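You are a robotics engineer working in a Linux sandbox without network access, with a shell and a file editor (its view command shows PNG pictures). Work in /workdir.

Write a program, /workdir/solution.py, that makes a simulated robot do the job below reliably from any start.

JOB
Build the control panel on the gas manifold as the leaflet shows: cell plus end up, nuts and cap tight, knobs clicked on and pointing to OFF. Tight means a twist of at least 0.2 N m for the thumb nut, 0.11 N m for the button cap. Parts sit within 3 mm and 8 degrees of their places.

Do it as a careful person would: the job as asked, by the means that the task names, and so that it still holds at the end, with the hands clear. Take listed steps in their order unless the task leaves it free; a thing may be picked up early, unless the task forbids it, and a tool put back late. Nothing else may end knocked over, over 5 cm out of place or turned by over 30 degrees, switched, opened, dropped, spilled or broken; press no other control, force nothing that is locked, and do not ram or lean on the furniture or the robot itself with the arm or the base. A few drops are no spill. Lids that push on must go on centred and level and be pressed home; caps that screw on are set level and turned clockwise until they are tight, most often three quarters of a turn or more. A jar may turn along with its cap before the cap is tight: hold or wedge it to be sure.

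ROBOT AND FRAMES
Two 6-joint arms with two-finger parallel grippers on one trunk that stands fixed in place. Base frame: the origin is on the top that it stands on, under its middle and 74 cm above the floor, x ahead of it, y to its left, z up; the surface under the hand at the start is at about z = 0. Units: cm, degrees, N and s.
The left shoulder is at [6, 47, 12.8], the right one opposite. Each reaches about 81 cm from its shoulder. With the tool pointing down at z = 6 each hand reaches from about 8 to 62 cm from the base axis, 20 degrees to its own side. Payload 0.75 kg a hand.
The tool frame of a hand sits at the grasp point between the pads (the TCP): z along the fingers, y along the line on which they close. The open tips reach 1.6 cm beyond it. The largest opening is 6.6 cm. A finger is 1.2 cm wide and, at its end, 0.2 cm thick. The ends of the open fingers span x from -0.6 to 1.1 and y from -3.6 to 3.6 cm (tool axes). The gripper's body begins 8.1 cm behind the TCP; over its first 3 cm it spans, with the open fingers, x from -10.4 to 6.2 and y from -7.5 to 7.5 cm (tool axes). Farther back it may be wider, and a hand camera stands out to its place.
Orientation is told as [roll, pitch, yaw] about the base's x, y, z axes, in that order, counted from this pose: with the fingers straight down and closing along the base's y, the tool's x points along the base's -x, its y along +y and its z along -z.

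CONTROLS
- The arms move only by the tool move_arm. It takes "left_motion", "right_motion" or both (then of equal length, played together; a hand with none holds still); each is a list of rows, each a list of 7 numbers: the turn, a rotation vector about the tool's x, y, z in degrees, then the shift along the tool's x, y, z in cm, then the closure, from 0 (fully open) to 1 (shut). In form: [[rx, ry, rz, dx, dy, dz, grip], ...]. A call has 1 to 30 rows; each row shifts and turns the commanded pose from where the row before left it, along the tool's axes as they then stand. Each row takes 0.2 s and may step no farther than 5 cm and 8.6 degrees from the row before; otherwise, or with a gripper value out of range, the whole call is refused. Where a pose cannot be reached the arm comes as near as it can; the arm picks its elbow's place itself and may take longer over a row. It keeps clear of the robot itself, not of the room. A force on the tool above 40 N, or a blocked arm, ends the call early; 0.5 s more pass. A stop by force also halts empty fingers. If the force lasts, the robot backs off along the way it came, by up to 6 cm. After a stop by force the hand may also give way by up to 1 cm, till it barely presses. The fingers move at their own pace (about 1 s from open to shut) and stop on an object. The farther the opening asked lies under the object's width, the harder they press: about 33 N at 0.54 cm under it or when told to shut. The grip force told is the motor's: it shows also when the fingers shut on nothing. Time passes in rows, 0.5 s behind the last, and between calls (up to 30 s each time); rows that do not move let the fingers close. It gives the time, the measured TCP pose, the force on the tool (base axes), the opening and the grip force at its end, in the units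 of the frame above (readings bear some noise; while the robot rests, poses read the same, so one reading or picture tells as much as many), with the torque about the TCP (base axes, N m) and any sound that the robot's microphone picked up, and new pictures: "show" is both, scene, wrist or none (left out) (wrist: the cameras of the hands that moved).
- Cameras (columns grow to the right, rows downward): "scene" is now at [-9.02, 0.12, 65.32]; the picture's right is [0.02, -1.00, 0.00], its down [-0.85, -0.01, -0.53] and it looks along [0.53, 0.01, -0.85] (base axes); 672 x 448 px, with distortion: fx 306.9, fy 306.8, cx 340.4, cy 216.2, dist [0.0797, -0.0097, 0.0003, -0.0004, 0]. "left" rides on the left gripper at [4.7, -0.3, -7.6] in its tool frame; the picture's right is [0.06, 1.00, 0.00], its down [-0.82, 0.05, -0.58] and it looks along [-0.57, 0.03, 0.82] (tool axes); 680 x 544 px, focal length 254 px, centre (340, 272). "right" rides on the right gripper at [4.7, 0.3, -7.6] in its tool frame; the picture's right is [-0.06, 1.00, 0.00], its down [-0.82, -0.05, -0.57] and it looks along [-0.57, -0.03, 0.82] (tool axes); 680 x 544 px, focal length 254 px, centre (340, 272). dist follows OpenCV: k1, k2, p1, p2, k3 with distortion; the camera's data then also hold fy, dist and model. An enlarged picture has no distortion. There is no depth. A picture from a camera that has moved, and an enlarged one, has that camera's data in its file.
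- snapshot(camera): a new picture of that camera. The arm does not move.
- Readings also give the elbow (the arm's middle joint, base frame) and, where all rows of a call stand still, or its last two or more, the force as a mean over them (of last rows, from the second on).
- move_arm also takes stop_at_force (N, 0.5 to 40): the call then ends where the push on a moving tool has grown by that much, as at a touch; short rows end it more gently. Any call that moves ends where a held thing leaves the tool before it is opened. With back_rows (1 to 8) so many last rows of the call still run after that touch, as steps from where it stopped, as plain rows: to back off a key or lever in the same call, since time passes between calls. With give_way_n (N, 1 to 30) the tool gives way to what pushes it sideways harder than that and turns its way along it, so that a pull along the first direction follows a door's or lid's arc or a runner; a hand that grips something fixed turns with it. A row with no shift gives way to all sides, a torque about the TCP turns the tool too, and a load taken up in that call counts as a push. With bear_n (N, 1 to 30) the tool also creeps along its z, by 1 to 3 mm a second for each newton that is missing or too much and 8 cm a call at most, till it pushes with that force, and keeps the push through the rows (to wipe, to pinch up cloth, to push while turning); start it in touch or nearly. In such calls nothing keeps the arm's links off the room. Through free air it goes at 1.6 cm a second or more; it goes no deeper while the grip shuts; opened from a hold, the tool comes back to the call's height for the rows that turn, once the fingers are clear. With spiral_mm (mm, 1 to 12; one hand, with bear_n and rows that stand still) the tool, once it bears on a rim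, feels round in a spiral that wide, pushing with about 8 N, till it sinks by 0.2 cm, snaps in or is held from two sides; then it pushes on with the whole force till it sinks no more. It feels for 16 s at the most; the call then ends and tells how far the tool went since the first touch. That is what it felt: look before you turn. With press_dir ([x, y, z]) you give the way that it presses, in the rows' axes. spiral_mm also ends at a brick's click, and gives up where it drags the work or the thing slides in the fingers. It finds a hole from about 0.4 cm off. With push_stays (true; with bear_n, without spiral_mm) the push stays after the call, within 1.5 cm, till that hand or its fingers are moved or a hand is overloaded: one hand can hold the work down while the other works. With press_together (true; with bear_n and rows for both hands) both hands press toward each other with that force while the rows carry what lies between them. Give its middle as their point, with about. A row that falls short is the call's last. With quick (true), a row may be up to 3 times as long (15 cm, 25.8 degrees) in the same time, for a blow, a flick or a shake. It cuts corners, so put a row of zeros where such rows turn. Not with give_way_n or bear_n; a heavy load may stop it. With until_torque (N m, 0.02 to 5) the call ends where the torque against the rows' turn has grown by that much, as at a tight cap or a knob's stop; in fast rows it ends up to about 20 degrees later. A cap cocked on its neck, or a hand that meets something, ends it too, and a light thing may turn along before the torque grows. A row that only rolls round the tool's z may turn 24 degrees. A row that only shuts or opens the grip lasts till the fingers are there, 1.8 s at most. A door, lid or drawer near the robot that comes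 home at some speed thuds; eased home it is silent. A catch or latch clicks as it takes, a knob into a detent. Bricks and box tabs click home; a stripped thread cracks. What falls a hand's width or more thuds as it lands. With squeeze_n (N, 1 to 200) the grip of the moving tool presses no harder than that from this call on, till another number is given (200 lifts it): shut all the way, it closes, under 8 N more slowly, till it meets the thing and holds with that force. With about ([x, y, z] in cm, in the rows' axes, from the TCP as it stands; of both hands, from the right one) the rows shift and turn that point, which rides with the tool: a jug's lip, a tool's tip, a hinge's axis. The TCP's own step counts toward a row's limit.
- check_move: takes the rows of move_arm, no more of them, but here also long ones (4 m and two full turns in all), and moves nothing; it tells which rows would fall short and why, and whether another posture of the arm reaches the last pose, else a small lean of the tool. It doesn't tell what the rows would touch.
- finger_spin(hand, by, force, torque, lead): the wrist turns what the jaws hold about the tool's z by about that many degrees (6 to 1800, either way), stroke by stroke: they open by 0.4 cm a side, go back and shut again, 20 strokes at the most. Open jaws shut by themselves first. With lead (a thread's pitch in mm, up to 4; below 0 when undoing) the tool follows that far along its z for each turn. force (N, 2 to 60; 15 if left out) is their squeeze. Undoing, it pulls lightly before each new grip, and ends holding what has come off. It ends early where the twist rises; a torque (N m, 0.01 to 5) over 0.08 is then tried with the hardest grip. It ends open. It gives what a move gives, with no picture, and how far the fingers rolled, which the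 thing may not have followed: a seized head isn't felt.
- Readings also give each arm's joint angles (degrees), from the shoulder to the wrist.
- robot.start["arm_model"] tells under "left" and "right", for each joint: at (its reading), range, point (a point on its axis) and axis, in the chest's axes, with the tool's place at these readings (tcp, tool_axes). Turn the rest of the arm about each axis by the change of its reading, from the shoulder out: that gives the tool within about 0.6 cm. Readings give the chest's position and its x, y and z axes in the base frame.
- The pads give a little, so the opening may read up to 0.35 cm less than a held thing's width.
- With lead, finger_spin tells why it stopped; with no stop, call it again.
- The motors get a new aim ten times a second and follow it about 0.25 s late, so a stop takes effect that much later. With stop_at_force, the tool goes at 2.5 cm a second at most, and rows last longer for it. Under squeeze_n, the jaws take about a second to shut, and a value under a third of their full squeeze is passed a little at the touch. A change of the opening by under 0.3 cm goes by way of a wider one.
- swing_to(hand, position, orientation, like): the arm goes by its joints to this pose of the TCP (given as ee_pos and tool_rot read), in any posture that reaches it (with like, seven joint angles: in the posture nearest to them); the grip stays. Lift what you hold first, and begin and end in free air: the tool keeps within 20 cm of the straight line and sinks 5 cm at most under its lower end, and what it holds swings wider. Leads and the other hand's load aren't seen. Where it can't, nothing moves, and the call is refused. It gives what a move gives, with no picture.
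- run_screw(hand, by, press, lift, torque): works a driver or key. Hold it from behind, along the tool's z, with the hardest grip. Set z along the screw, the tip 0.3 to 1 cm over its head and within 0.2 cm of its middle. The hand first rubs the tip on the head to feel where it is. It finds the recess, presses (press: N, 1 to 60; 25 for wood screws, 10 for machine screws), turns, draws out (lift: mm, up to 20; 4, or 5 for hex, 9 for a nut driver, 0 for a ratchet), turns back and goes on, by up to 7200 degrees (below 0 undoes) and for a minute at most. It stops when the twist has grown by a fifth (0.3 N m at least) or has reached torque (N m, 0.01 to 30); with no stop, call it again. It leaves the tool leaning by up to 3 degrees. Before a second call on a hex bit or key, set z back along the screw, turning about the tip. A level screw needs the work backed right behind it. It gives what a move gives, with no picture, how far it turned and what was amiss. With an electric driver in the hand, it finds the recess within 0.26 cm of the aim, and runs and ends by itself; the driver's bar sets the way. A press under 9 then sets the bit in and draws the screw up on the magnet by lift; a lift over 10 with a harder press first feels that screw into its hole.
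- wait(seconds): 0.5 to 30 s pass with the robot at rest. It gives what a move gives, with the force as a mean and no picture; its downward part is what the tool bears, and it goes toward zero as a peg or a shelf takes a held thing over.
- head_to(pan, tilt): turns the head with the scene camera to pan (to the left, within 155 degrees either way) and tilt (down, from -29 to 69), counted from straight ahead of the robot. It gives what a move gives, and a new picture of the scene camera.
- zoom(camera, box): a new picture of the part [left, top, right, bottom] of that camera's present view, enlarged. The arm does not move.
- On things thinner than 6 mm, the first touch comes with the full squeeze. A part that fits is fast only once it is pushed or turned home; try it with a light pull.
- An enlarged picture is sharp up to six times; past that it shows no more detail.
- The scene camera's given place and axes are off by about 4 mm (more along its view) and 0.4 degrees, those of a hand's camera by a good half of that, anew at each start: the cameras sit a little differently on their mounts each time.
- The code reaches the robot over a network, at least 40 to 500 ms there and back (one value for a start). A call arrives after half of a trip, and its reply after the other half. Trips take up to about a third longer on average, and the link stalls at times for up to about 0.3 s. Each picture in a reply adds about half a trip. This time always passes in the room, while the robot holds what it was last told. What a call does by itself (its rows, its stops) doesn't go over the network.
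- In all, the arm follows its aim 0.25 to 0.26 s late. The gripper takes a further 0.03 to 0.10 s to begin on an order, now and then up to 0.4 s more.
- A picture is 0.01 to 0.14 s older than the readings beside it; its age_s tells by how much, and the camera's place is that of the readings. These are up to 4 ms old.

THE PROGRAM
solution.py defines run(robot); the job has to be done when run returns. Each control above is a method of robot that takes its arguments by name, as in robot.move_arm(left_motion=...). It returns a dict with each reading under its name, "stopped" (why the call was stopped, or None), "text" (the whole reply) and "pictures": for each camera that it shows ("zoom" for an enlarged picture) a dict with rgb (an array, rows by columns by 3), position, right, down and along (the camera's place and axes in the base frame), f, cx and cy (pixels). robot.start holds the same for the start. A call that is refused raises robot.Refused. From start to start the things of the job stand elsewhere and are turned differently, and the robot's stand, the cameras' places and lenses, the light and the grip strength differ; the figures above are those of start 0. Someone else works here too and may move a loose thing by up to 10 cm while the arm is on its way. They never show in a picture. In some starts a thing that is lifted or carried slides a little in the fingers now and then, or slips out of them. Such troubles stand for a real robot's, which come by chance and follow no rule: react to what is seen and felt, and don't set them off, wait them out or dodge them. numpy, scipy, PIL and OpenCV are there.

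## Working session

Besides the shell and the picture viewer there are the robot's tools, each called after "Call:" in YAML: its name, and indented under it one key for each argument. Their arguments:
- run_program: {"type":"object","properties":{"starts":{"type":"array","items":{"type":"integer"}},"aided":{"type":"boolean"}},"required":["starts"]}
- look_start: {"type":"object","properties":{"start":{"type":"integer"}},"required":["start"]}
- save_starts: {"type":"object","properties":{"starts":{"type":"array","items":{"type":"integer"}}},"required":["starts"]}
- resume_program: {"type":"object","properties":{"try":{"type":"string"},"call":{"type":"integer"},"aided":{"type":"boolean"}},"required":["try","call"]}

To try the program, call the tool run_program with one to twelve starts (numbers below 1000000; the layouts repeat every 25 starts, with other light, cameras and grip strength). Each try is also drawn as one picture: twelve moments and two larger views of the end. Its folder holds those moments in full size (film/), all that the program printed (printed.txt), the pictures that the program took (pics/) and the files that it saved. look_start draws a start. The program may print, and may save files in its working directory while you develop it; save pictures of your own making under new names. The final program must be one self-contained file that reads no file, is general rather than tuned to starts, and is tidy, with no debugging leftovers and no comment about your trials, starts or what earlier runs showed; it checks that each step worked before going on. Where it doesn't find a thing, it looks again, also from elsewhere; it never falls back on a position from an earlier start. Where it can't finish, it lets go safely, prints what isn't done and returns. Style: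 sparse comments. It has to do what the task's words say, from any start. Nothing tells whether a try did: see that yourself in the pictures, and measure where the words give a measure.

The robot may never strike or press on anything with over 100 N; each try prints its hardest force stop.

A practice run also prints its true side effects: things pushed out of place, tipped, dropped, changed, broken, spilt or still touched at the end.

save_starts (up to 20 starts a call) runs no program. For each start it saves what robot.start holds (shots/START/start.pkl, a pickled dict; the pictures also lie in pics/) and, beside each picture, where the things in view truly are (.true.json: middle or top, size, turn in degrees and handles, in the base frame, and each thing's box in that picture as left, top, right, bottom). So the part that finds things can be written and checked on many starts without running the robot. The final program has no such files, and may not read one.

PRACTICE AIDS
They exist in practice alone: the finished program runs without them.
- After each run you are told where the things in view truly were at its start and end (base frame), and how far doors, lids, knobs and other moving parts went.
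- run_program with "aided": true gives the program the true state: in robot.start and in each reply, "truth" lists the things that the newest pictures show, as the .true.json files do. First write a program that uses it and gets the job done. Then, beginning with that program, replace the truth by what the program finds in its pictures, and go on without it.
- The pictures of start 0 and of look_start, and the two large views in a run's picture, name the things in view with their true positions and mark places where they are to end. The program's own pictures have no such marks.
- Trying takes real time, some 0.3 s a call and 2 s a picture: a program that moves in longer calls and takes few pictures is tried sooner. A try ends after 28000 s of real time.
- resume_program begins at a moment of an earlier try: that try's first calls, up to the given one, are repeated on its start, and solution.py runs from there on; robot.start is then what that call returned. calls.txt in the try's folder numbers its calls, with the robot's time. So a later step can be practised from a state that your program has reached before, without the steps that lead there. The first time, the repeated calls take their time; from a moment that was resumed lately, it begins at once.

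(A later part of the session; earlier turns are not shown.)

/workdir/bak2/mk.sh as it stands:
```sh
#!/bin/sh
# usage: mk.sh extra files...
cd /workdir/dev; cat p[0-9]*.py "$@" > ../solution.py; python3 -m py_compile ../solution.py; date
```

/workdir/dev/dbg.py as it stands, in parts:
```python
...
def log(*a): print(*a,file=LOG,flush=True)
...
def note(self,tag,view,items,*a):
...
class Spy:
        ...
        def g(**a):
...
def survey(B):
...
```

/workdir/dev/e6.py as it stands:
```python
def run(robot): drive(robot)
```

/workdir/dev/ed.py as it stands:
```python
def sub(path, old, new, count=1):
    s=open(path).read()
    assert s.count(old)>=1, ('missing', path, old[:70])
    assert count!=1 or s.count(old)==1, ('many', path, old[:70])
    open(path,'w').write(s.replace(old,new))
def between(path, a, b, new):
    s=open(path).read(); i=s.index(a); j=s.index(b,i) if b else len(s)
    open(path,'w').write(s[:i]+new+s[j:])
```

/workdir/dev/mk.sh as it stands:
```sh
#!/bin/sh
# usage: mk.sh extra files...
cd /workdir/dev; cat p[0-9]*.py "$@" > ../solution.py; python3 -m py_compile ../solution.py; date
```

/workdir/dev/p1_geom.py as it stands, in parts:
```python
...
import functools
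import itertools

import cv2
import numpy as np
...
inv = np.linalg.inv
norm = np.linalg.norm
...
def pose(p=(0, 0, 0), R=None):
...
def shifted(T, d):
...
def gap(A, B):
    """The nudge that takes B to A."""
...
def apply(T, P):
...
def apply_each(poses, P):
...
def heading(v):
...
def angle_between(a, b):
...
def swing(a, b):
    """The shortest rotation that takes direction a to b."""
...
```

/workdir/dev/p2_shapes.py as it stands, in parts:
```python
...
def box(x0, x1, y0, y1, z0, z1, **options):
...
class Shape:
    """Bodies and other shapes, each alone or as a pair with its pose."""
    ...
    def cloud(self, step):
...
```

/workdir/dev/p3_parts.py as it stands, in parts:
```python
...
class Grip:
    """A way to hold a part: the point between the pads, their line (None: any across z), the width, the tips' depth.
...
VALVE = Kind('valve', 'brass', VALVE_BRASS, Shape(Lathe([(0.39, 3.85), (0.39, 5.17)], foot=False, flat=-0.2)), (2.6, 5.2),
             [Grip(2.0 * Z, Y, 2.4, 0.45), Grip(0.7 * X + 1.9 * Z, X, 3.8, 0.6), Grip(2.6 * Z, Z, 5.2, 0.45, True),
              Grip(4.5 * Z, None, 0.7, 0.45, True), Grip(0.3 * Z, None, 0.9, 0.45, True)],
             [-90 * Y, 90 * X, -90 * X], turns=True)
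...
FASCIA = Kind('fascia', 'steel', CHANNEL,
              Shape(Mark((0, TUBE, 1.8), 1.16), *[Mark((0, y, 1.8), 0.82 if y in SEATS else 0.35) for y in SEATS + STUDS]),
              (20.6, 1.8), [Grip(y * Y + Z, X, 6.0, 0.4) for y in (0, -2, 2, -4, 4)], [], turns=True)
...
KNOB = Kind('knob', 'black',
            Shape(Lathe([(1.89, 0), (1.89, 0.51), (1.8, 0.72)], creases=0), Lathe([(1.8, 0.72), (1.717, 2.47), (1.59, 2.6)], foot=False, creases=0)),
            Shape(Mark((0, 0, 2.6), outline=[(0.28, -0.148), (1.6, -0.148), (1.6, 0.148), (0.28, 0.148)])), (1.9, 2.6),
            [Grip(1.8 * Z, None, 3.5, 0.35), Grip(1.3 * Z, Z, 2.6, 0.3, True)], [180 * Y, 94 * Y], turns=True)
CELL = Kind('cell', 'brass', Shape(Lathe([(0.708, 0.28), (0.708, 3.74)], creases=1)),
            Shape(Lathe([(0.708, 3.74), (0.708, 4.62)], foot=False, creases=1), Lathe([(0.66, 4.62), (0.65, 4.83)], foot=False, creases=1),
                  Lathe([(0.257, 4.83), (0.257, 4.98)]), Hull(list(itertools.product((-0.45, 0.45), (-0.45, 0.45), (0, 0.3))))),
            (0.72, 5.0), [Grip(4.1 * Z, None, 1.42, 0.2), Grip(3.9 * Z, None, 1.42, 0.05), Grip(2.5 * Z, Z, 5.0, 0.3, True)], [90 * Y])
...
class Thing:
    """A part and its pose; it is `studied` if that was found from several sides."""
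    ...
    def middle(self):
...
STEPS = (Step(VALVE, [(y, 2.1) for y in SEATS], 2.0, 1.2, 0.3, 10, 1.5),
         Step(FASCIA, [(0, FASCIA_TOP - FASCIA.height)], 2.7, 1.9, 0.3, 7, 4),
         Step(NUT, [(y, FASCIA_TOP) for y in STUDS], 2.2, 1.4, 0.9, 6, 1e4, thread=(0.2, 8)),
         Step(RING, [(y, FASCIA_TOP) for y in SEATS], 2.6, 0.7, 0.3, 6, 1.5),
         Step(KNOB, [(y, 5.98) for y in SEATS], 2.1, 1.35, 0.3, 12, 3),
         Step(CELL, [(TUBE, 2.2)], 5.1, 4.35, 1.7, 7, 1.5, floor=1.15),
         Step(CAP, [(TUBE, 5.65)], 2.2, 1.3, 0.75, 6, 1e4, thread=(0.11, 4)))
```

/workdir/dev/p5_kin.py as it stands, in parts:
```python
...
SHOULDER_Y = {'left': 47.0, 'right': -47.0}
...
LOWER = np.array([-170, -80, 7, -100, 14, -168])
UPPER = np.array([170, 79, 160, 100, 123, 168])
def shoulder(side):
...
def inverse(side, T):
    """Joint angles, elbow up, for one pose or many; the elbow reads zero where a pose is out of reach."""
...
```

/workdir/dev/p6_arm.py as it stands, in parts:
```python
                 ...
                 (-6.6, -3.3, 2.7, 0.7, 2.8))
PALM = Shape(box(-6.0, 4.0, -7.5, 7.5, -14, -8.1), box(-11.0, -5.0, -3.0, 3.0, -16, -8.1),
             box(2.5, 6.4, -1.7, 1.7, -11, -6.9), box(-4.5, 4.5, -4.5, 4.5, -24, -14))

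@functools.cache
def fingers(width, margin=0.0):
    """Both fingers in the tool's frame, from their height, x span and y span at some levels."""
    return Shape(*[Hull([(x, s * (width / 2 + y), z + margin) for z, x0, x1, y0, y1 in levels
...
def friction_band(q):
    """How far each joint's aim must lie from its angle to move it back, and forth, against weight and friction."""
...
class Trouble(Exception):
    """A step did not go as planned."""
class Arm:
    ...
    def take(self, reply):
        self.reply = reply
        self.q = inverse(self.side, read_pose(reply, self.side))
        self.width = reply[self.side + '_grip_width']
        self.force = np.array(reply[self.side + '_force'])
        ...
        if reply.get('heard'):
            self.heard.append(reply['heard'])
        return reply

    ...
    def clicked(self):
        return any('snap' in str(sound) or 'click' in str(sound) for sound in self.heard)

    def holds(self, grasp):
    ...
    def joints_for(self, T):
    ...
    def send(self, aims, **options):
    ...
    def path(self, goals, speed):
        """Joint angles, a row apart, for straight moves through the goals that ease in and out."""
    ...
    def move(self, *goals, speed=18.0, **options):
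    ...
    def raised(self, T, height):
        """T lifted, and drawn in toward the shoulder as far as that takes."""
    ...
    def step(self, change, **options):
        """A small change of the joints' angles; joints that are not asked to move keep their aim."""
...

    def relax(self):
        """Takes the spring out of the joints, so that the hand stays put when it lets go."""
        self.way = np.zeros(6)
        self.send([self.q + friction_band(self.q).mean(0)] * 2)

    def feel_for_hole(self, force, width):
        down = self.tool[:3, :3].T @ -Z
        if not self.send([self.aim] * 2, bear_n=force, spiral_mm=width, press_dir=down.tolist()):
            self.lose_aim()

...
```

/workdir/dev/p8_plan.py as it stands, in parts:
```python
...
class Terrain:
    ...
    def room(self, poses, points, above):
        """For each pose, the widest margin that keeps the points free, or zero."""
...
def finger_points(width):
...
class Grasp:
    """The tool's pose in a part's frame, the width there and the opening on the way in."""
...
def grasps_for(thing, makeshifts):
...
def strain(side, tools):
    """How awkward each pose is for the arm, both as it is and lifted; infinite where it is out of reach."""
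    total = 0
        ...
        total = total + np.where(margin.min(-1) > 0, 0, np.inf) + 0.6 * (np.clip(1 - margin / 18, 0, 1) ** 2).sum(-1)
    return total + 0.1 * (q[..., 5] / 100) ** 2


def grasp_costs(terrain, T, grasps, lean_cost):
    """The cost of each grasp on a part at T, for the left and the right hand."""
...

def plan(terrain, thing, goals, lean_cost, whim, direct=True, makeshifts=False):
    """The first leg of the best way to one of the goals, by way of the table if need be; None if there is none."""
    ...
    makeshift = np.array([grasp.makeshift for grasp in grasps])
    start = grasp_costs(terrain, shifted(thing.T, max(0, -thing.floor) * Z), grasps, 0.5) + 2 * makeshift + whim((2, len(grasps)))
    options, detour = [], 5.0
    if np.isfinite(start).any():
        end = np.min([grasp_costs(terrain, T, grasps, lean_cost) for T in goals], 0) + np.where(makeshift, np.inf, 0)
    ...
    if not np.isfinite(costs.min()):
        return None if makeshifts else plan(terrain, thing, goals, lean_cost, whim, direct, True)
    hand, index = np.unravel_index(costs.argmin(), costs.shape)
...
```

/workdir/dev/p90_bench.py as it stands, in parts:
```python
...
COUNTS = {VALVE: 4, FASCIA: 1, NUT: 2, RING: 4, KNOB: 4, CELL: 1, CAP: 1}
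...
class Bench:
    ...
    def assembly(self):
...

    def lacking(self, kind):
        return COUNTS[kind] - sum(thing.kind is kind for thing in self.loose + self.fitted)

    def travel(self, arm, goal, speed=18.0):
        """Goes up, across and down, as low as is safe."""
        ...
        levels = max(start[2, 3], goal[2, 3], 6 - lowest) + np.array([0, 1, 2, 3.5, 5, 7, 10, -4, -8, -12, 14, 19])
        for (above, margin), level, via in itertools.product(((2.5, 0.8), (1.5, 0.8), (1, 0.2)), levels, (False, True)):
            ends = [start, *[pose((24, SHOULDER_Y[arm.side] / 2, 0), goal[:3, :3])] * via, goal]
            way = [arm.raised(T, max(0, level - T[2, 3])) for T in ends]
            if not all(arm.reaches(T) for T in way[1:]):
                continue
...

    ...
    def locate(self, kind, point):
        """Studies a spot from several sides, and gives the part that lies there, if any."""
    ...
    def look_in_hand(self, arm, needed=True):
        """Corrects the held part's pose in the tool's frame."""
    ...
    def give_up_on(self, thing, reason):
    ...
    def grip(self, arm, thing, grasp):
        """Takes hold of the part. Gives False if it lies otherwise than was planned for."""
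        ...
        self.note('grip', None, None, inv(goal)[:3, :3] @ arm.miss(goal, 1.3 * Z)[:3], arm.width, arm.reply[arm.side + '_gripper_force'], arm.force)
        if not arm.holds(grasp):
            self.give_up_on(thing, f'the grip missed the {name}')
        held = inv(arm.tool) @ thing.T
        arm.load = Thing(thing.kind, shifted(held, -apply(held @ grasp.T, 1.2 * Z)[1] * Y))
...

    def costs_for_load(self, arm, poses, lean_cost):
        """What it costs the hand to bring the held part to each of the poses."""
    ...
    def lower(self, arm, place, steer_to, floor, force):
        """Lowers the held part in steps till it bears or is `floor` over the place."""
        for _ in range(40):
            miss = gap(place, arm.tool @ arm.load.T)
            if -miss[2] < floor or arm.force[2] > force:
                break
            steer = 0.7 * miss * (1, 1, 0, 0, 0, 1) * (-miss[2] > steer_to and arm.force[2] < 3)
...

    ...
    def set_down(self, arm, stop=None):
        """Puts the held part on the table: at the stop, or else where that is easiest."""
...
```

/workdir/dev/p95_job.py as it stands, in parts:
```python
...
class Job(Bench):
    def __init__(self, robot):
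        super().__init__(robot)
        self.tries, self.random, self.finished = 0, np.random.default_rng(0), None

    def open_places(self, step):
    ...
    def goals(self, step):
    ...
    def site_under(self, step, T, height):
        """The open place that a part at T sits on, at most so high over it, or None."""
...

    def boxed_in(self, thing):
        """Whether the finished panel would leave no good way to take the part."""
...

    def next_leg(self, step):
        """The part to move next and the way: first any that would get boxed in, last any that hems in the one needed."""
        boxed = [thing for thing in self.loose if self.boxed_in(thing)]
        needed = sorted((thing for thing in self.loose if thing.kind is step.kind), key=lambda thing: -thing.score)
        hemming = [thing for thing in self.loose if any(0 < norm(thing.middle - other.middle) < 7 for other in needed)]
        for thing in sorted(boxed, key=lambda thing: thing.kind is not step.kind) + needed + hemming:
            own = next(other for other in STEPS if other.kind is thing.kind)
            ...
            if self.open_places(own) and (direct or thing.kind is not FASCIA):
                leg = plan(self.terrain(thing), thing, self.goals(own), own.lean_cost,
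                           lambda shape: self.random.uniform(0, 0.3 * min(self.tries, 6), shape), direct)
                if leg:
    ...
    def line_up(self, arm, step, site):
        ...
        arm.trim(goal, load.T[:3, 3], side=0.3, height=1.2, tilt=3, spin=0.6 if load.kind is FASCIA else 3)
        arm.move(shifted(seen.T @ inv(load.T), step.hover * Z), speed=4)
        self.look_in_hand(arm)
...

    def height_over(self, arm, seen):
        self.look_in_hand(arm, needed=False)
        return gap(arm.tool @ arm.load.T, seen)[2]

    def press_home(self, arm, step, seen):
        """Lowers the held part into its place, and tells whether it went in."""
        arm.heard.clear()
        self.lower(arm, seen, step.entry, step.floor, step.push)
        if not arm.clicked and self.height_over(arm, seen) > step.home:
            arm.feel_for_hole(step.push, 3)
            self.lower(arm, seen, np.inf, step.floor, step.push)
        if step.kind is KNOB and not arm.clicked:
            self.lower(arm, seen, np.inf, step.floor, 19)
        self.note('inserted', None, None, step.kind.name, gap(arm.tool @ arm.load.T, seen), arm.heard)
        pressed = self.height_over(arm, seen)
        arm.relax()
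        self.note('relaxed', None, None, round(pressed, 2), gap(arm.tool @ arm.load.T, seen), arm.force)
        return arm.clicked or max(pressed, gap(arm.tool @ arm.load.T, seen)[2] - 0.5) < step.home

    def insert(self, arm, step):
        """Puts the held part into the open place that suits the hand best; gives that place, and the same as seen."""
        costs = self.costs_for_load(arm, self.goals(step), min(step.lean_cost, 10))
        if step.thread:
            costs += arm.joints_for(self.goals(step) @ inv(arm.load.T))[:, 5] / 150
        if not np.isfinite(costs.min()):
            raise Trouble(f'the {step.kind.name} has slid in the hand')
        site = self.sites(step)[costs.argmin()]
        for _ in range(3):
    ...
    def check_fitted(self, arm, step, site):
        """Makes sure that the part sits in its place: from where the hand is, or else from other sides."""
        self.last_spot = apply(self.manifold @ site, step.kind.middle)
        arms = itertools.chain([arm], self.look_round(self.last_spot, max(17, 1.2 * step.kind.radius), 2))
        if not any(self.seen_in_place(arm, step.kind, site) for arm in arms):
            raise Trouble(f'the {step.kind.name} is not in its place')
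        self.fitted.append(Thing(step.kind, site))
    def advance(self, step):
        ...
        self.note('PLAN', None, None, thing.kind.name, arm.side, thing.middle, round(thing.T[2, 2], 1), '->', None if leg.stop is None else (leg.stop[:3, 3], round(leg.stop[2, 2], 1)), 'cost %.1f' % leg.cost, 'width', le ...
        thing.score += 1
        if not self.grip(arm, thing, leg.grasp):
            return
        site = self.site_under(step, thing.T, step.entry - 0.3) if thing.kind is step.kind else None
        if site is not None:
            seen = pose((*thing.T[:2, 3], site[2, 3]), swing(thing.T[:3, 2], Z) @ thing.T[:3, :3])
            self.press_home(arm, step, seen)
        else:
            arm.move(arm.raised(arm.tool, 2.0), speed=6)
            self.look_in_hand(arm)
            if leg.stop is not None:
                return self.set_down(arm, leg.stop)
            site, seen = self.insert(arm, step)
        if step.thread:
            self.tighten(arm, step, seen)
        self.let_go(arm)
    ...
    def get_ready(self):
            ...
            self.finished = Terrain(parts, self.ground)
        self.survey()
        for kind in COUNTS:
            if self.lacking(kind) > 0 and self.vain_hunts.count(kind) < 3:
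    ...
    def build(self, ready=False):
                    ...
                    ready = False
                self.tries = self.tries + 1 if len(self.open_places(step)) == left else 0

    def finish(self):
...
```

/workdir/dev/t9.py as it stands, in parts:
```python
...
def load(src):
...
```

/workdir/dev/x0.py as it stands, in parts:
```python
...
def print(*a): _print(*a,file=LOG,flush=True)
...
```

```bash
cd /workdir/dev && mkdir -p ../bak3 && cp p*.py dbg.py ../bak3/ && cat > /tmp/ed1.py <<'EOF'
import sys; sys.path.insert(0,'/workdir/dev')
from ed import *
# arm
between('p6_arm.py','PALM = Shape(','\n\n@functools.cache','''PALM = Shape(box(-3.2, 2.6, -7.5, 7.5, -12.2, -8.4), box(-3.5, 3, -3, 3, -17, -12), box(-11, -3, -2.6, 2.6, -15.5, -9.8),
             box(2.5, 6.4, -1.7, 1.7, -11, -6.9), box(-4.5, 4.5, -4.5, 4.5, -24, -14))
''')
sub('p6_arm.py','''            self.heard.append(reply['heard'])
''','''            self.heard += re.findall('snap|click|pop', str(reply['heard']))
''')
sub('p6_arm.py','''        return any('snap' in str(sound) or 'click' in str(sound) for sound in self.heard)
''','''        return bool(self.heard) and not self.popped

    @property
    def popped(self):
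        return self.heard[-1:] == ['pop']
''')
between('p6_arm.py','    def relax(self):','    def feel_for_hole','''    def relax(self):
        """Eases the spring out of the joints, so that the hand does not rise, nor jump when it lets go."""
        back, forth = friction_band(self.q)
        rest = self.q + back + (forth - back) * (0.5, 0.8, 0.8, 0.5, 0.5, 0.5)
        self.way = np.zeros(6)
        self.send([*np.linspace(self.aim, rest, int(np.abs(rest - self.aim).max() / 0.3) + 2)[1:], rest])

''')
sub('p1_geom.py','import itertools\n','import itertools\nimport re\n')
# parts
sub('p3_parts.py','''Grip(2.6 * Z, Z, 5.2, 0.45, True),
              Grip(4.5 * Z, None, 0.7, 0.45, True),''','''Grip(2.6 * Z, Z, 5.2, 0.45, True),
              Grip(4.5 * Z, None, 0.7, 0.45, True), Grip(3.45 * Z, None, 1.49, 0.3, True),''')
sub('p3_parts.py','5.1, 4.35, 1.7, 7, 1.5, floor=1.15','5.1, 4.35, 1.7, 7, 20, floor=1.15')
# plan
sub('p8_plan.py','''    return total + 0.1 * (q[..., 5] / 100) ** 2
''','''    nearest = norm(apply_each(tools, PALM.cloud(4.0))[..., :2] - shoulder(side)[:2], axis=-1).min(1)
    return total + 0.1 * (q[..., 5] / 100) ** 2 + 2 * np.clip((12 - nearest) / 3, 0, 1)
''')
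sub('p8_plan.py','''def plan(terrain, thing, goals, lean_cost, whim, direct=True, makeshifts=False):''','''def aversion(tools, vain_picks):
    """A cost, for either hand, on the tool poses that are like those tried in vain."""
    costs = np.zeros((2, len(tools)))
    for hand, T in vain_picks:
        alike = (tools[:, :3, :3] * T[:3, :3]).sum((1, 2)) > 2.6
        costs[hand] += (norm(tools[:, :3, 3] - T[:3, 3], axis=1) < 3) * (0.7 + 1.5 * alike)
    return costs


def plan(terrain, thing, goals, lean_cost, vain_picks, direct=True, makeshifts=False):''')
sub('p8_plan.py','''    start = grasp_costs(terrain, shifted(thing.T, max(0, -thing.floor) * Z), grasps, 0.5) + 2 * makeshift + whim((2, len(grasps)))
''','''    start = grasp_costs(terrain, shifted(thing.T, max(0, -thing.floor) * Z), grasps, 0.5) + 2 * makeshift
    start += aversion(thing.T @ np.array([grasp.T for grasp in grasps]), vain_picks)
''')
sub('p8_plan.py','plan(terrain, thing, goals, lean_cost, whim, direct, True)','plan(terrain, thing, goals, lean_cost, vain_picks, direct, True)')
# bench
sub('p90_bench.py','''        for (above, margin), level, via in itertools.product(((2.5, 0.8), (1.5, 0.8), (1, 0.2)), levels, (False, True)):
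            ends = [start, *[pose((24, SHOULDER_Y[arm.side] / 2, 0), goal[:3, :3])] * via, goal]
            way = [arm.raised(T, max(0, level - T[2, 3])) for T in ends]
''','''        y = SHOULDER_Y[arm.side]
        vias = ([], [pose((24, y / 2, 0), goal[:3, :3])], [pose((28, y / 4, 0), T[:3, :3]) for T in (start, goal)])
        for (above, margin), level, via in itertools.product(((2.5, 0.8), (1.5, 0.8), (1, 0.2)), levels, vias):
            way = [arm.raised(T, max(0, level - T[2, 3])) for T in (start, *via, goal)]
''')
sub('p90_bench.py','''        if not arm.holds(grasp):
            self.give_up_on(thing, f'the grip missed the {name}')
''','''        if grasp.makeshift and 0.4 < arm.width < grasp.opening - 0.4:
            grasp = Grasp(grasp.T, arm.width + 0.12, True)
        if not arm.holds(grasp):
            self.give_up_on(thing, f'the grip missed the {name}')
''')
sub('p90_bench.py','''            if -miss[2] < floor or arm.force[2] > force:
''','''            if -miss[2] < floor or arm.force[2] > force or norm(miss[:2]) > 0.7:
''')
sub('p90_bench.py','''    def lacking(self, kind):''','''    def over_manifold(self, point, margin):
        return bool((np.abs(apply(inv(self.manifold), point)[:2]) < np.array([3.3, 20.7]) + margin).all())

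    def lacking(self, kind):''')
# job
sub('p95_job.py','''        self.tries, self.random, self.finished = 0, np.random.default_rng(0), None
''','''        self.tries, self.picks, self.handled, self.finished = 0, [], None, None
''')
between('p95_job.py','    def boxed_in(self, thing):','    def next_leg','''    def in_the_way(self, thing):
        """Whether the part lies on the manifold, or the finished panel would leave no good way to take it."""
        if thing.kind is FASCIA or thing.score >= 9 or not self.over_manifold(thing.middle, 8):
            return False
        return self.over_manifold(thing.middle, 0) or grasp_costs(self.finished, thing.T, grasps_for(thing, False), 0.5).min() > 4

''')
sub('p95_job.py','first any that would get boxed in, last any that hems in the one needed.','first any that is in the way, last any that hems in the one needed.')
sub('p95_job.py','''        boxed = [thing for thing in self.loose if self.boxed_in(thing)]
''','''        urgent = sorted(filter(self.in_the_way, self.loose), key=lambda thing: (thing.floor < 0.6, thing.kind is not step.kind))
''')
sub('p95_job.py','sorted(boxed, key=lambda thing: thing.kind is not step.kind) + needed','urgent + needed')
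sub('p95_job.py','''own.lean_cost,
                           lambda shape: self.random.uniform(0, 0.3 * min(self.tries, 6), shape), direct)''','''own.lean_cost, self.picks, direct)''')
sub('p95_job.py','''step.hover * Z), speed=4)''','''step.hover * Z), speed=4, stop_at_force=16)''')
between('p95_job.py','    def height_over(self, arm, seen):','    def insert(','''    def height_over(self, arm, seen):
        """The held part's height over its place; infinite if it is off to the side or askew."""
        self.look_in_hand(arm, needed=False)
        miss = gap(arm.tool @ arm.load.T, seen)
        return miss[2] if norm(miss[:2]) < 0.5 and norm(miss[3:5]) < 12 else np.inf

    def press_home(self, arm, step, seen):
        """Lowers the held part into its place, and tells whether it went in."""
        arm.heard.clear()
        self.lower(arm, seen, step.entry, step.floor, step.push)
        height = self.height_over(arm, seen)
        if step.kind is KNOB and not arm.clicked and height < np.inf:
            self.lower(arm, seen, np.inf, step.floor, 19)
            height = self.height_over(arm, seen)
        elif step.kind not in (KNOB, CELL) and step.home < height < np.inf:
            arm.feel_for_hole(step.push, 3)
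            self.lower(arm, seen, np.inf, step.floor, step.push)
            height = self.height_over(arm, seen)
        self.note('inserted', None, None, step.kind.name, gap(arm.tool @ arm.load.T, seen), arm.heard)
        arm.relax()
        self.note('relaxed', None, None, round(height, 2), gap(arm.tool @ arm.load.T, seen), arm.force)
        return arm.clicked or not arm.popped and max(height, gap(arm.tool @ arm.load.T, seen)[2] - 0.5) < step.home

''')
sub('p95_job.py','''        costs = self.costs_for_load(arm, self.goals(step), min(step.lean_cost, 10))
        if step.thread:
            costs += arm.joints_for(self.goals(step) @ inv(arm.load.T))[:, 5] / 150
        if not np.isfinite(costs.min()):
            raise Trouble(f'the {step.kind.name} has slid in the hand')
''','''        goals = self.goals(step)
        costs = self.costs_for_load(arm, goals, min(step.lean_cost, 20))
        for thing in self.loose:
            costs[norm(goals[:, :2, 3] - thing.middle[:2], axis=1) < 3] = np.inf
        if step.thread:
            costs += arm.joints_for(goals @ inv(arm.load.T))[:, 5] / 150
        if not np.isfinite(costs.min()):
            raise Trouble(f'the {step.kind.name} cannot be put in as it is held')
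''')
sub('p95_job.py','''        self.last_spot = apply(self.manifold @ site, step.kind.middle)
''','''        self.last_spot = apply(self.manifold @ site, step.kind.middle)
        if arm.popped:
            raise Trouble(f'the {step.kind.name} has come unclicked')
''')
between('p95_job.py','        thing.score += 1\n','        if step.thread:\n            self.tighten','''        thing.score += 1
        self.handled = thing.kind
        self.picks.append((leg.hand, thing.T @ leg.grasp.T))
        if not self.grip(arm, thing, leg.grasp):
            return self.picks.pop()
        site = self.site_under(step, thing.T, step.entry - 0.3) if thing.kind is step.kind else None
        if site is not None:
            seen = pose((*thing.T[:2, 3], site[2, 3]), swing(thing.T[:3, 2], Z) @ thing.T[:3, :3])
        if site is None or not self.press_home(arm, step, seen):
            arm.move(arm.raised(arm.tool, 2.0), speed=6)
            self.look_in_hand(arm)
            if leg.stop is not None:
                return self.set_down(arm, leg.stop)
            site, seen = self.insert(arm, step)
''')
sub('p95_job.py','''        self.survey()
        for kind in COUNTS:''','''        if self.handled and self.lacking(self.handled) > 0 and self.last_spot is not None and self.over_manifold(self.last_spot, 2):
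            self.locate(self.handled, self.last_spot)
        self.survey()
        for kind in COUNTS:''')
sub('p95_job.py','''                self.tries = self.tries + 1 if len(self.open_places(step)) == left else 0
''','''                self.tries += 1
                if len(self.open_places(step)) < left:
                    self.tries, self.picks = 0, []
''')
EOF
python3 /tmp/ed1.py && ./mk.sh dbg.py e6.py && cat devlib.py && python3 t19.py
```

```text
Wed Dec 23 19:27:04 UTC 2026
import pickle, glob, json, sys, os, time
from PIL import Image
from mont import mont
HERE=os.path.dirname(os.path.abspath(__file__))
for _f in sorted(glob.glob(HERE+'/p[0-9]*.py')): exec(compile(open(_f).read(),_f,'exec'))
np.set_printoptions(precision=2, suppress=True, linewidth=220)
def draw(view,items,step=0.15,flip=False,up=1):
    im=cv2.resize(view.rgb,None,fx=up,fy=up,interpolation=cv2.INTER_CUBIC)
    im[cv2.resize(view.blind,None,fx=up,fy=up)>0,2]=90
    for (shape,T),col in zip(items,itertools.cycle([(0,255,255),(255,0,255),(255,255,0)])):
        P,D,w=view.edges(shape,T,step)
        for u in (view.project(apply(T,P))+.5)*up-.5: im[int(round(u[1])),int(round(u[0]))]=col
    return im[::-1,::-1] if flip else im
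[[ -0.03   1.    -0.01  67.4 ]
 [ -1.    -0.03  -0.   -23.19]
 [ -0.     0.01   1.    -0.13]
 [  0.     0.     0.     1.  ]] [(array([56.46,  2.95]), -2.5019681434698042), (array([ 63.5 , -43.74]), -0.7948577147154209), (array([ 31.44, -30.37]), -0.12963629642781238), (array([ 49.6 , -27.25]), 4.253031969443691)] [39.8  -0.21]Traceback (most recent call last):
  File "/workdir/dev/t19.py", line 10, in <module>
    print(g.width,'lean %.0f toward %.0f'%(lean[i],heading(tools[i,:3,2])),'cam',round(heading(tools[i,:3,0])),q.round(),strain('right',tools[i]).round(1),terrain.room(tools[i][None],finger_points(g.opening),.15),terrain.room(tools[i][None],PALM.cloud(2.),.5))
                                                                                                                         ~~~~~~^^^^^^^^^^^^^^^^^^
  File "/workdir/dev/p8_plan.py", line 86, in strain
    nearest = norm(apply_each(tools, PALM.cloud(4.0))[..., :2] - shoulder(side)[:2], axis=-1).min(1)
                   ~~~~~~~~~~^^^^^^^^^^^^^^^^^^^^^^^^
  File "/workdir/dev/p1_geom.py", line 72, in apply_each
    return P @ poses[:, :3, :3].transpose(0, 2, 1) + poses[:, None, :3, 3]
               ~~~~~^^^^^^^^^^^
IndexError: too many indices for array: array is 2-dimensional, but 3 were indexed
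```

```bash
cd /workdir/dev && cat > /tmp/ed2.py <<'EOF'
import sys; sys.path.insert(0,'/workdir/dev')
from ed import *
sub('p90_bench.py','''        """Lowers the held part in steps till it bears or is `floor` over the place."""
''','''        """Lowers the held part in steps till it bears, strays or is `floor` over the place."""
        first = gap(place, arm.tool @ arm.load.T)
''')
sub('p90_bench.py','norm(miss[:2]) > 0.7:','norm((miss - first)[:2]) > 0.7:')
EOF
python3 /tmp/ed2.py; cat > t19.py <<'EOF'
from t9 import *
import re
run='023_start16'; cks=sorted(int(re.findall(r'ck_(\d+)',f)[0]) for f in glob.glob(f'../runs/{run}/ck_*')); B=load(run+'/ck_%d'%cks[-1])
th=[t for t in B.loose if t.kind is VALVE][0]; print(th.T[:3,3],th.studied)
t=time.time(); leg=plan(B.terrain(th),th,B.goals(STEPS[0]),1.5,[]); print(time.time()-t)
if leg:
    T=th.T@leg.grasp.T; print(leg.cost,leg.hand,leg.grasp.width,leg.stop,angle_between(T[:3,2],-Z),heading(T[:3,2]),heading(T[:3,0]),inverse('right',T))
terrain=B.terrain(th); G=grasps_for(th,True); c=grasp_costs(terrain,th.T,G,.5)[1]
for w in sorted({g.width for g in G}): m=np.array([g.width==w for g in G]); print(w,np.isfinite(c[m]).sum(),c[m].min())
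EOF
python3 t19.py; grep -E "PLAN|TROUBLE| grip " ../runs/023_start16/log.txt | cut -c1-170 | head -30
```

```text
[ 67.4  -23.19  -0.13] True
1.8648254871368408
11.872699018967428 1 0.7 [[ 0.5   0.87  0.   18.1 ]
 [-0.87  0.5   0.    1.1 ]
 [ 0.    0.    1.    0.  ]
 [ 0.    0.    0.    1.  ]] 45.7062514448974 13.395637520184444 -166.5549877792796 [ 23.5   51.14  64.06 -20.73  20.78  26.55]
0.7 1 3.0522731264600003
0.9 0 inf
1.49 1 3.1858023908465976
2.4 0 inf
3.8 0 inf
5.2 0 inf
 101.7     PLAN valve right [ 45.64 -40.43   2.6 ] 1.0 -> None cost 0.6 width 2.4 lean 0
 133.1     grip [ 0.02  0.04 -0.07] 2.33 23.1 [0.2 0.  9. ]
 171.5     PLAN valve right [ 67.03 -22.99   2.6 ] 1.0 -> (array([17.9,  0.5,  0. ]), np.float64(1.0)) cost 12.8 width 0.7 lean 45
 196.9     grip [ 0.06  0.11 -0.11] 1.38 23.1 [ 4.   2.1 -0.6]
 196.9     TROUBLE the grip missed the valve
 239.2     PLAN valve right [ 48.37 -14.7    2.6 ] 1.0 -> None cost 1.1 width 2.4 lean 0
 256.6     grip [-0.03  0.09 -0.16] 2.33 23.3 [2.3 1.1 7.2]
 261.4     TROUBLE stopped in row 7 (right hand): the held thing left the tool; the commanded pose is now the measured one
 271.8     PLAN valve right [ 12.59 -22.78   2.6 ] 1.0 -> None cost 0.9 width 2.4 lean 8
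 303.4     grip [ 0.02  0.06 -0.12] 2.35 23.1 [-0.5  0.6  5.2]
 341.8     PLAN valve right [ 48.9  -18.76   1.12] -0.0 -> (array([19.69,  2.38,  1.12]), np.float64(-0.0)) cost 13.3 width 3.8 lean 0
 347.5     PLAN valve right [ 49.16 -18.81   0.91] -0.0 -> (array([19.58,  2.48,  1.12]), np.float64(-0.0)) cost 13.5 width 3.8 lean 7
 360.7     grip [ 0.06 -0.04 -0.07] 3.74 23.1 [0.5 0.6 6.5]
 390.7     PLAN valve left [18.02  0.71  0.69] -0.0 -> (array([17.9,  0.5,  0. ]), np.float64(1.0)) cost 8.6 width 3.8 lean 38
 409.4     grip [ 0.11 -0.03 -0.18] 3.74 22.9 [-0.3 -2.6  0.3]
 414.5     TROUBLE stopped in row 9 (left hand): the held thing left the tool; the commanded pose is now the measured one
 426.6     PLAN valve left [24.05  3.93  1.12] -0.0 -> (array([26.3, 31.1,  0. ]), np.float64(1.0)) cost 10.4 width 2.4 lean 45
 449.6     TROUBLE the valve is not where it was
 501.5     PLAN valve left [23.24  4.01  2.21] 0.8 -> None cost 2.2 width 2.4 lean 30
 529.6     grip [ 0.04 -0.04  0.01] 2.33 23.1 [ 1.6 -1.8  0.5]
 565.4     TROUBLE no valve can be taken
 578.8     TROUBLE no valve can be taken
 578.8     TROUBLE no valve can be taken
 578.8     TROUBLE no valve can be taken
 578.8     TROUBLE no valve can be taken
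 578.8     TROUBLE no valve can be taken
 578.8     TROUBLE no valve can be taken
 578.8     TROUBLE no valve can be taken
 578.8     TROUBLE no valve can be taken
 578.8     TROUBLE no valve can be taken
```

```bash
cd /workdir/dev && cat >> t19.py <<'EOF'
tools=th.T@np.array([g.T for g in G]); lean=np.degrees(np.arccos(-tools[:,2,2]))
for i,g in enumerate(G):
    if lean[i]<70 and abs(tools[i,2,1])<.6:
        s=strain('right',tools[i][None])[0]
        q=inverse('right',tools[i])
        if (q>LOWER).all() and (q<UPPER).all() and g.width!=0.7:
            a,b=terrain.room(tools[i][None],finger_points(g.opening),.15),terrain.room(tools[i][None],PALM.cloud(2.),.5)
            if a[0]>0 and b[0]>0: print(g.width,'lean %.0f toward %.0f'%(lean[i],heading(tools[i,:3,2])),'cam',round(heading(tools[i,:3,0])),q.round(),s.round(1),a,b)
EOF
python3 t19.py | tail -22; ls ../runs/023_start16/ | head -5; ls ../runs/023_start16/film
```

```text
[ 67.4  -23.19  -0.13] True
1.824927806854248
11.872699018967428 1 0.7 [[ 0.5   0.87  0.   18.1 ]
 [-0.87  0.5   0.    1.1 ]
 [ 0.    0.    1.    0.  ]
 [ 0.    0.    0.    1.  ]] 45.7062514448974 13.395637520184444 -166.5549877792796 [ 23.5   51.14  64.06 -20.73  20.78  26.55]
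0.7 1 3.0522731264600003
0.9 0 inf
1.49 1 3.1858023908465976
2.4 0 inf
3.8 0 inf
5.2 0 inf
1.49 lean 61 toward -1 cam 178 [ 30.  54.  71. -93.  27. 110.] 0.9 [0.2] [0.4]
1.49 lean 46 toward 13 cam -167 [ 24.  52.  65. -22.  19.  28.] 0.8 [0.8] [0.8]
1.49 lean 38 toward 13 cam 13 [  23.   54.   57.  -12.   31. -162.] inf [0.8] [0.4]
1.49 lean 46 toward 13 cam 13 [  24.   52.   66.  -23.   19. -151.] inf [0.8] [0.8]
calls.txt
ck_105.pkl
ck_124.pkl
ck_158.pkl
ck_160.pkl
00_0s.png
01_31s.png
02_74s.png
03_132s.png
04_190s.png
05_252s.png
06_347s.png
07_467s.png
08_595s.png
09_637s.png
10_679s.png
11_717s.png
```

View /workdir/runs/023_start16/film/00_0s.png

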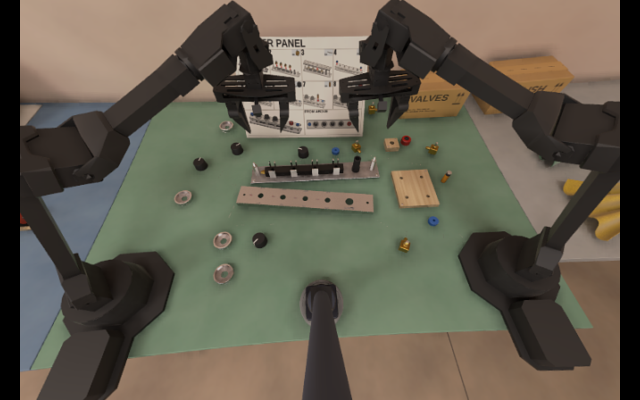

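```bash
cd /workdir/dev && cat > t23.py <<'EOF'
from t9 import *
import re
for run in ('023_start9','023_start19'):
    L=open(f'../runs/{run}/log.txt').read().split('\n'); cks=[L[i-1].split()[1] for i,l in enumerate(L) if 'PLAN fascia' in l and L[i-1].startswith('ck')]
    for ck in cks[:4]:
        B=load(run+'/ck_'+ck); step=STEPS[1]
        th,leg=B.next_leg(step); arm=B.arms[leg.hand]
        if th.kind is not FASCIA: continue
        arm.q=arm.joints_for(arm.raised(th.T@leg.grasp.T,2)); arm.load=Thing(FASCIA,inv(leg.grasp.T)); arm.width=6; arm.closure=1; arm.aim_known=True; B.loose.remove(th)
        site=step.places[0]; tool=B.manifold@site@leg.grasp.T
        clear=B.assembly().cloud(0.6)[:,2].max()+2.2-site[2,3]
        arm.move=lambda *w,**k: print('   way',[(T[:3,3].round().tolist(),round(arm.joints_for(T)[5])) for T in w])
        print(run,ck,arm.side,th.middle,heading(th.T[:,0]),leg.cost); t=time.time()
        try: B.travel(arm,arm.raised(shifted(tool,-8*B.manifold[:3,0]),clear))
        except Trouble as e: print('   ',e)
        print('   %.1f s'%(time.time()-t))
EOF
python3 t23.py
```

```text
023_start9 249 right [14.55 -5.98  0.9 ] -178.4078555827653 0.31169333781980063
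   way [([14.0, -2.0, 13.0], -9), ([28.0, -12.0, 13.0], -31), ([28.0, -12.0, 13.0], 150), ([32.0, -4.0, 13.0], 150), ([32.0, -4.0, 12.0], 150)]
   0.1 s
023_start9 282 right [14.66 -5.8   0.9 ] -178.52214536682766 0.3116924342905327
   way [([15.0, -2.0, 13.0], -9), ([28.0, -12.0, 13.0], -31), ([28.0, -12.0, 13.0], 150), ([32.0, -4.0, 13.0], 150), ([32.0, -4.0, 12.0], 150)]
   0.1 s
023_start9 312 right [14.66 -5.82  0.9 ] -178.3714517665845 0.31172605907761464
   way [([15.0, -2.0, 13.0], -10), ([28.0, -12.0, 13.0], -31), ([28.0, -12.0, 13.0], 150), ([32.0, -4.0, 13.0], 150), ([32.0, -4.0, 12.0], 150)]
   0.1 s
023_start9 345 right [14.43 -5.85  0.9 ] -178.90289388392483 0.31154617197626167
   way [([14.0, -2.0, 13.0], -9), ([28.0, -12.0, 13.0], -30), ([28.0, -12.0, 13.0], 150), ([32.0, -4.0, 13.0], 150), ([32.0, -4.0, 12.0], 150)]
   0.1 s
023_start19 314 left [13.44 -1.4   0.9 ] -174.5343570586303 0.3200207584936867
   way [([14.0, -6.0, 13.0], 10), ([28.0, 12.0, 13.0], 33), ([28.0, 12.0, 13.0], -141), ([32.0, 4.0, 13.0], -141), ([32.0, 4.0, 12.0], -141)]
   0.1 s
023_start19 329 left [13.44 -1.42  0.9 ] -174.53267916049492 0.3200207437314876
   way [([14.0, -6.0, 13.0], 10), ([28.0, 12.0, 13.0], 33), ([28.0, 12.0, 13.0], -141), ([32.0, 4.0, 13.0], -141), ([32.0, 4.0, 12.0], -141)]
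   0.1 s
023_start19 351 left [13.44 -1.56  0.9 ] -174.7705313707889 0.320032967157031
   way [([14.0, -6.0, 13.0], 10), ([28.0, 12.0, 13.0], 34), ([28.0, 12.0, 13.0], -141), ([32.0, 4.0, 13.0], -141), ([32.0, 4.0, 12.0], -141)]
   0.1 s
023_start19 379 left [13.44 -1.57  0.9 ] -174.76316166367488 0.320032278364661
   way [([14.0, -6.0, 13.0], 10), ([28.0, 12.0, 13.0], 34), ([28.0, 12.0, 13.0], -141), ([32.0, 4.0, 13.0], -141), ([32.0, 4.0, 12.0], -141)]
   0.1 s
```

```bash
cd /workdir/dev && ./mk.sh dbg.py e6.py
```

```text
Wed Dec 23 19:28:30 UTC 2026
```

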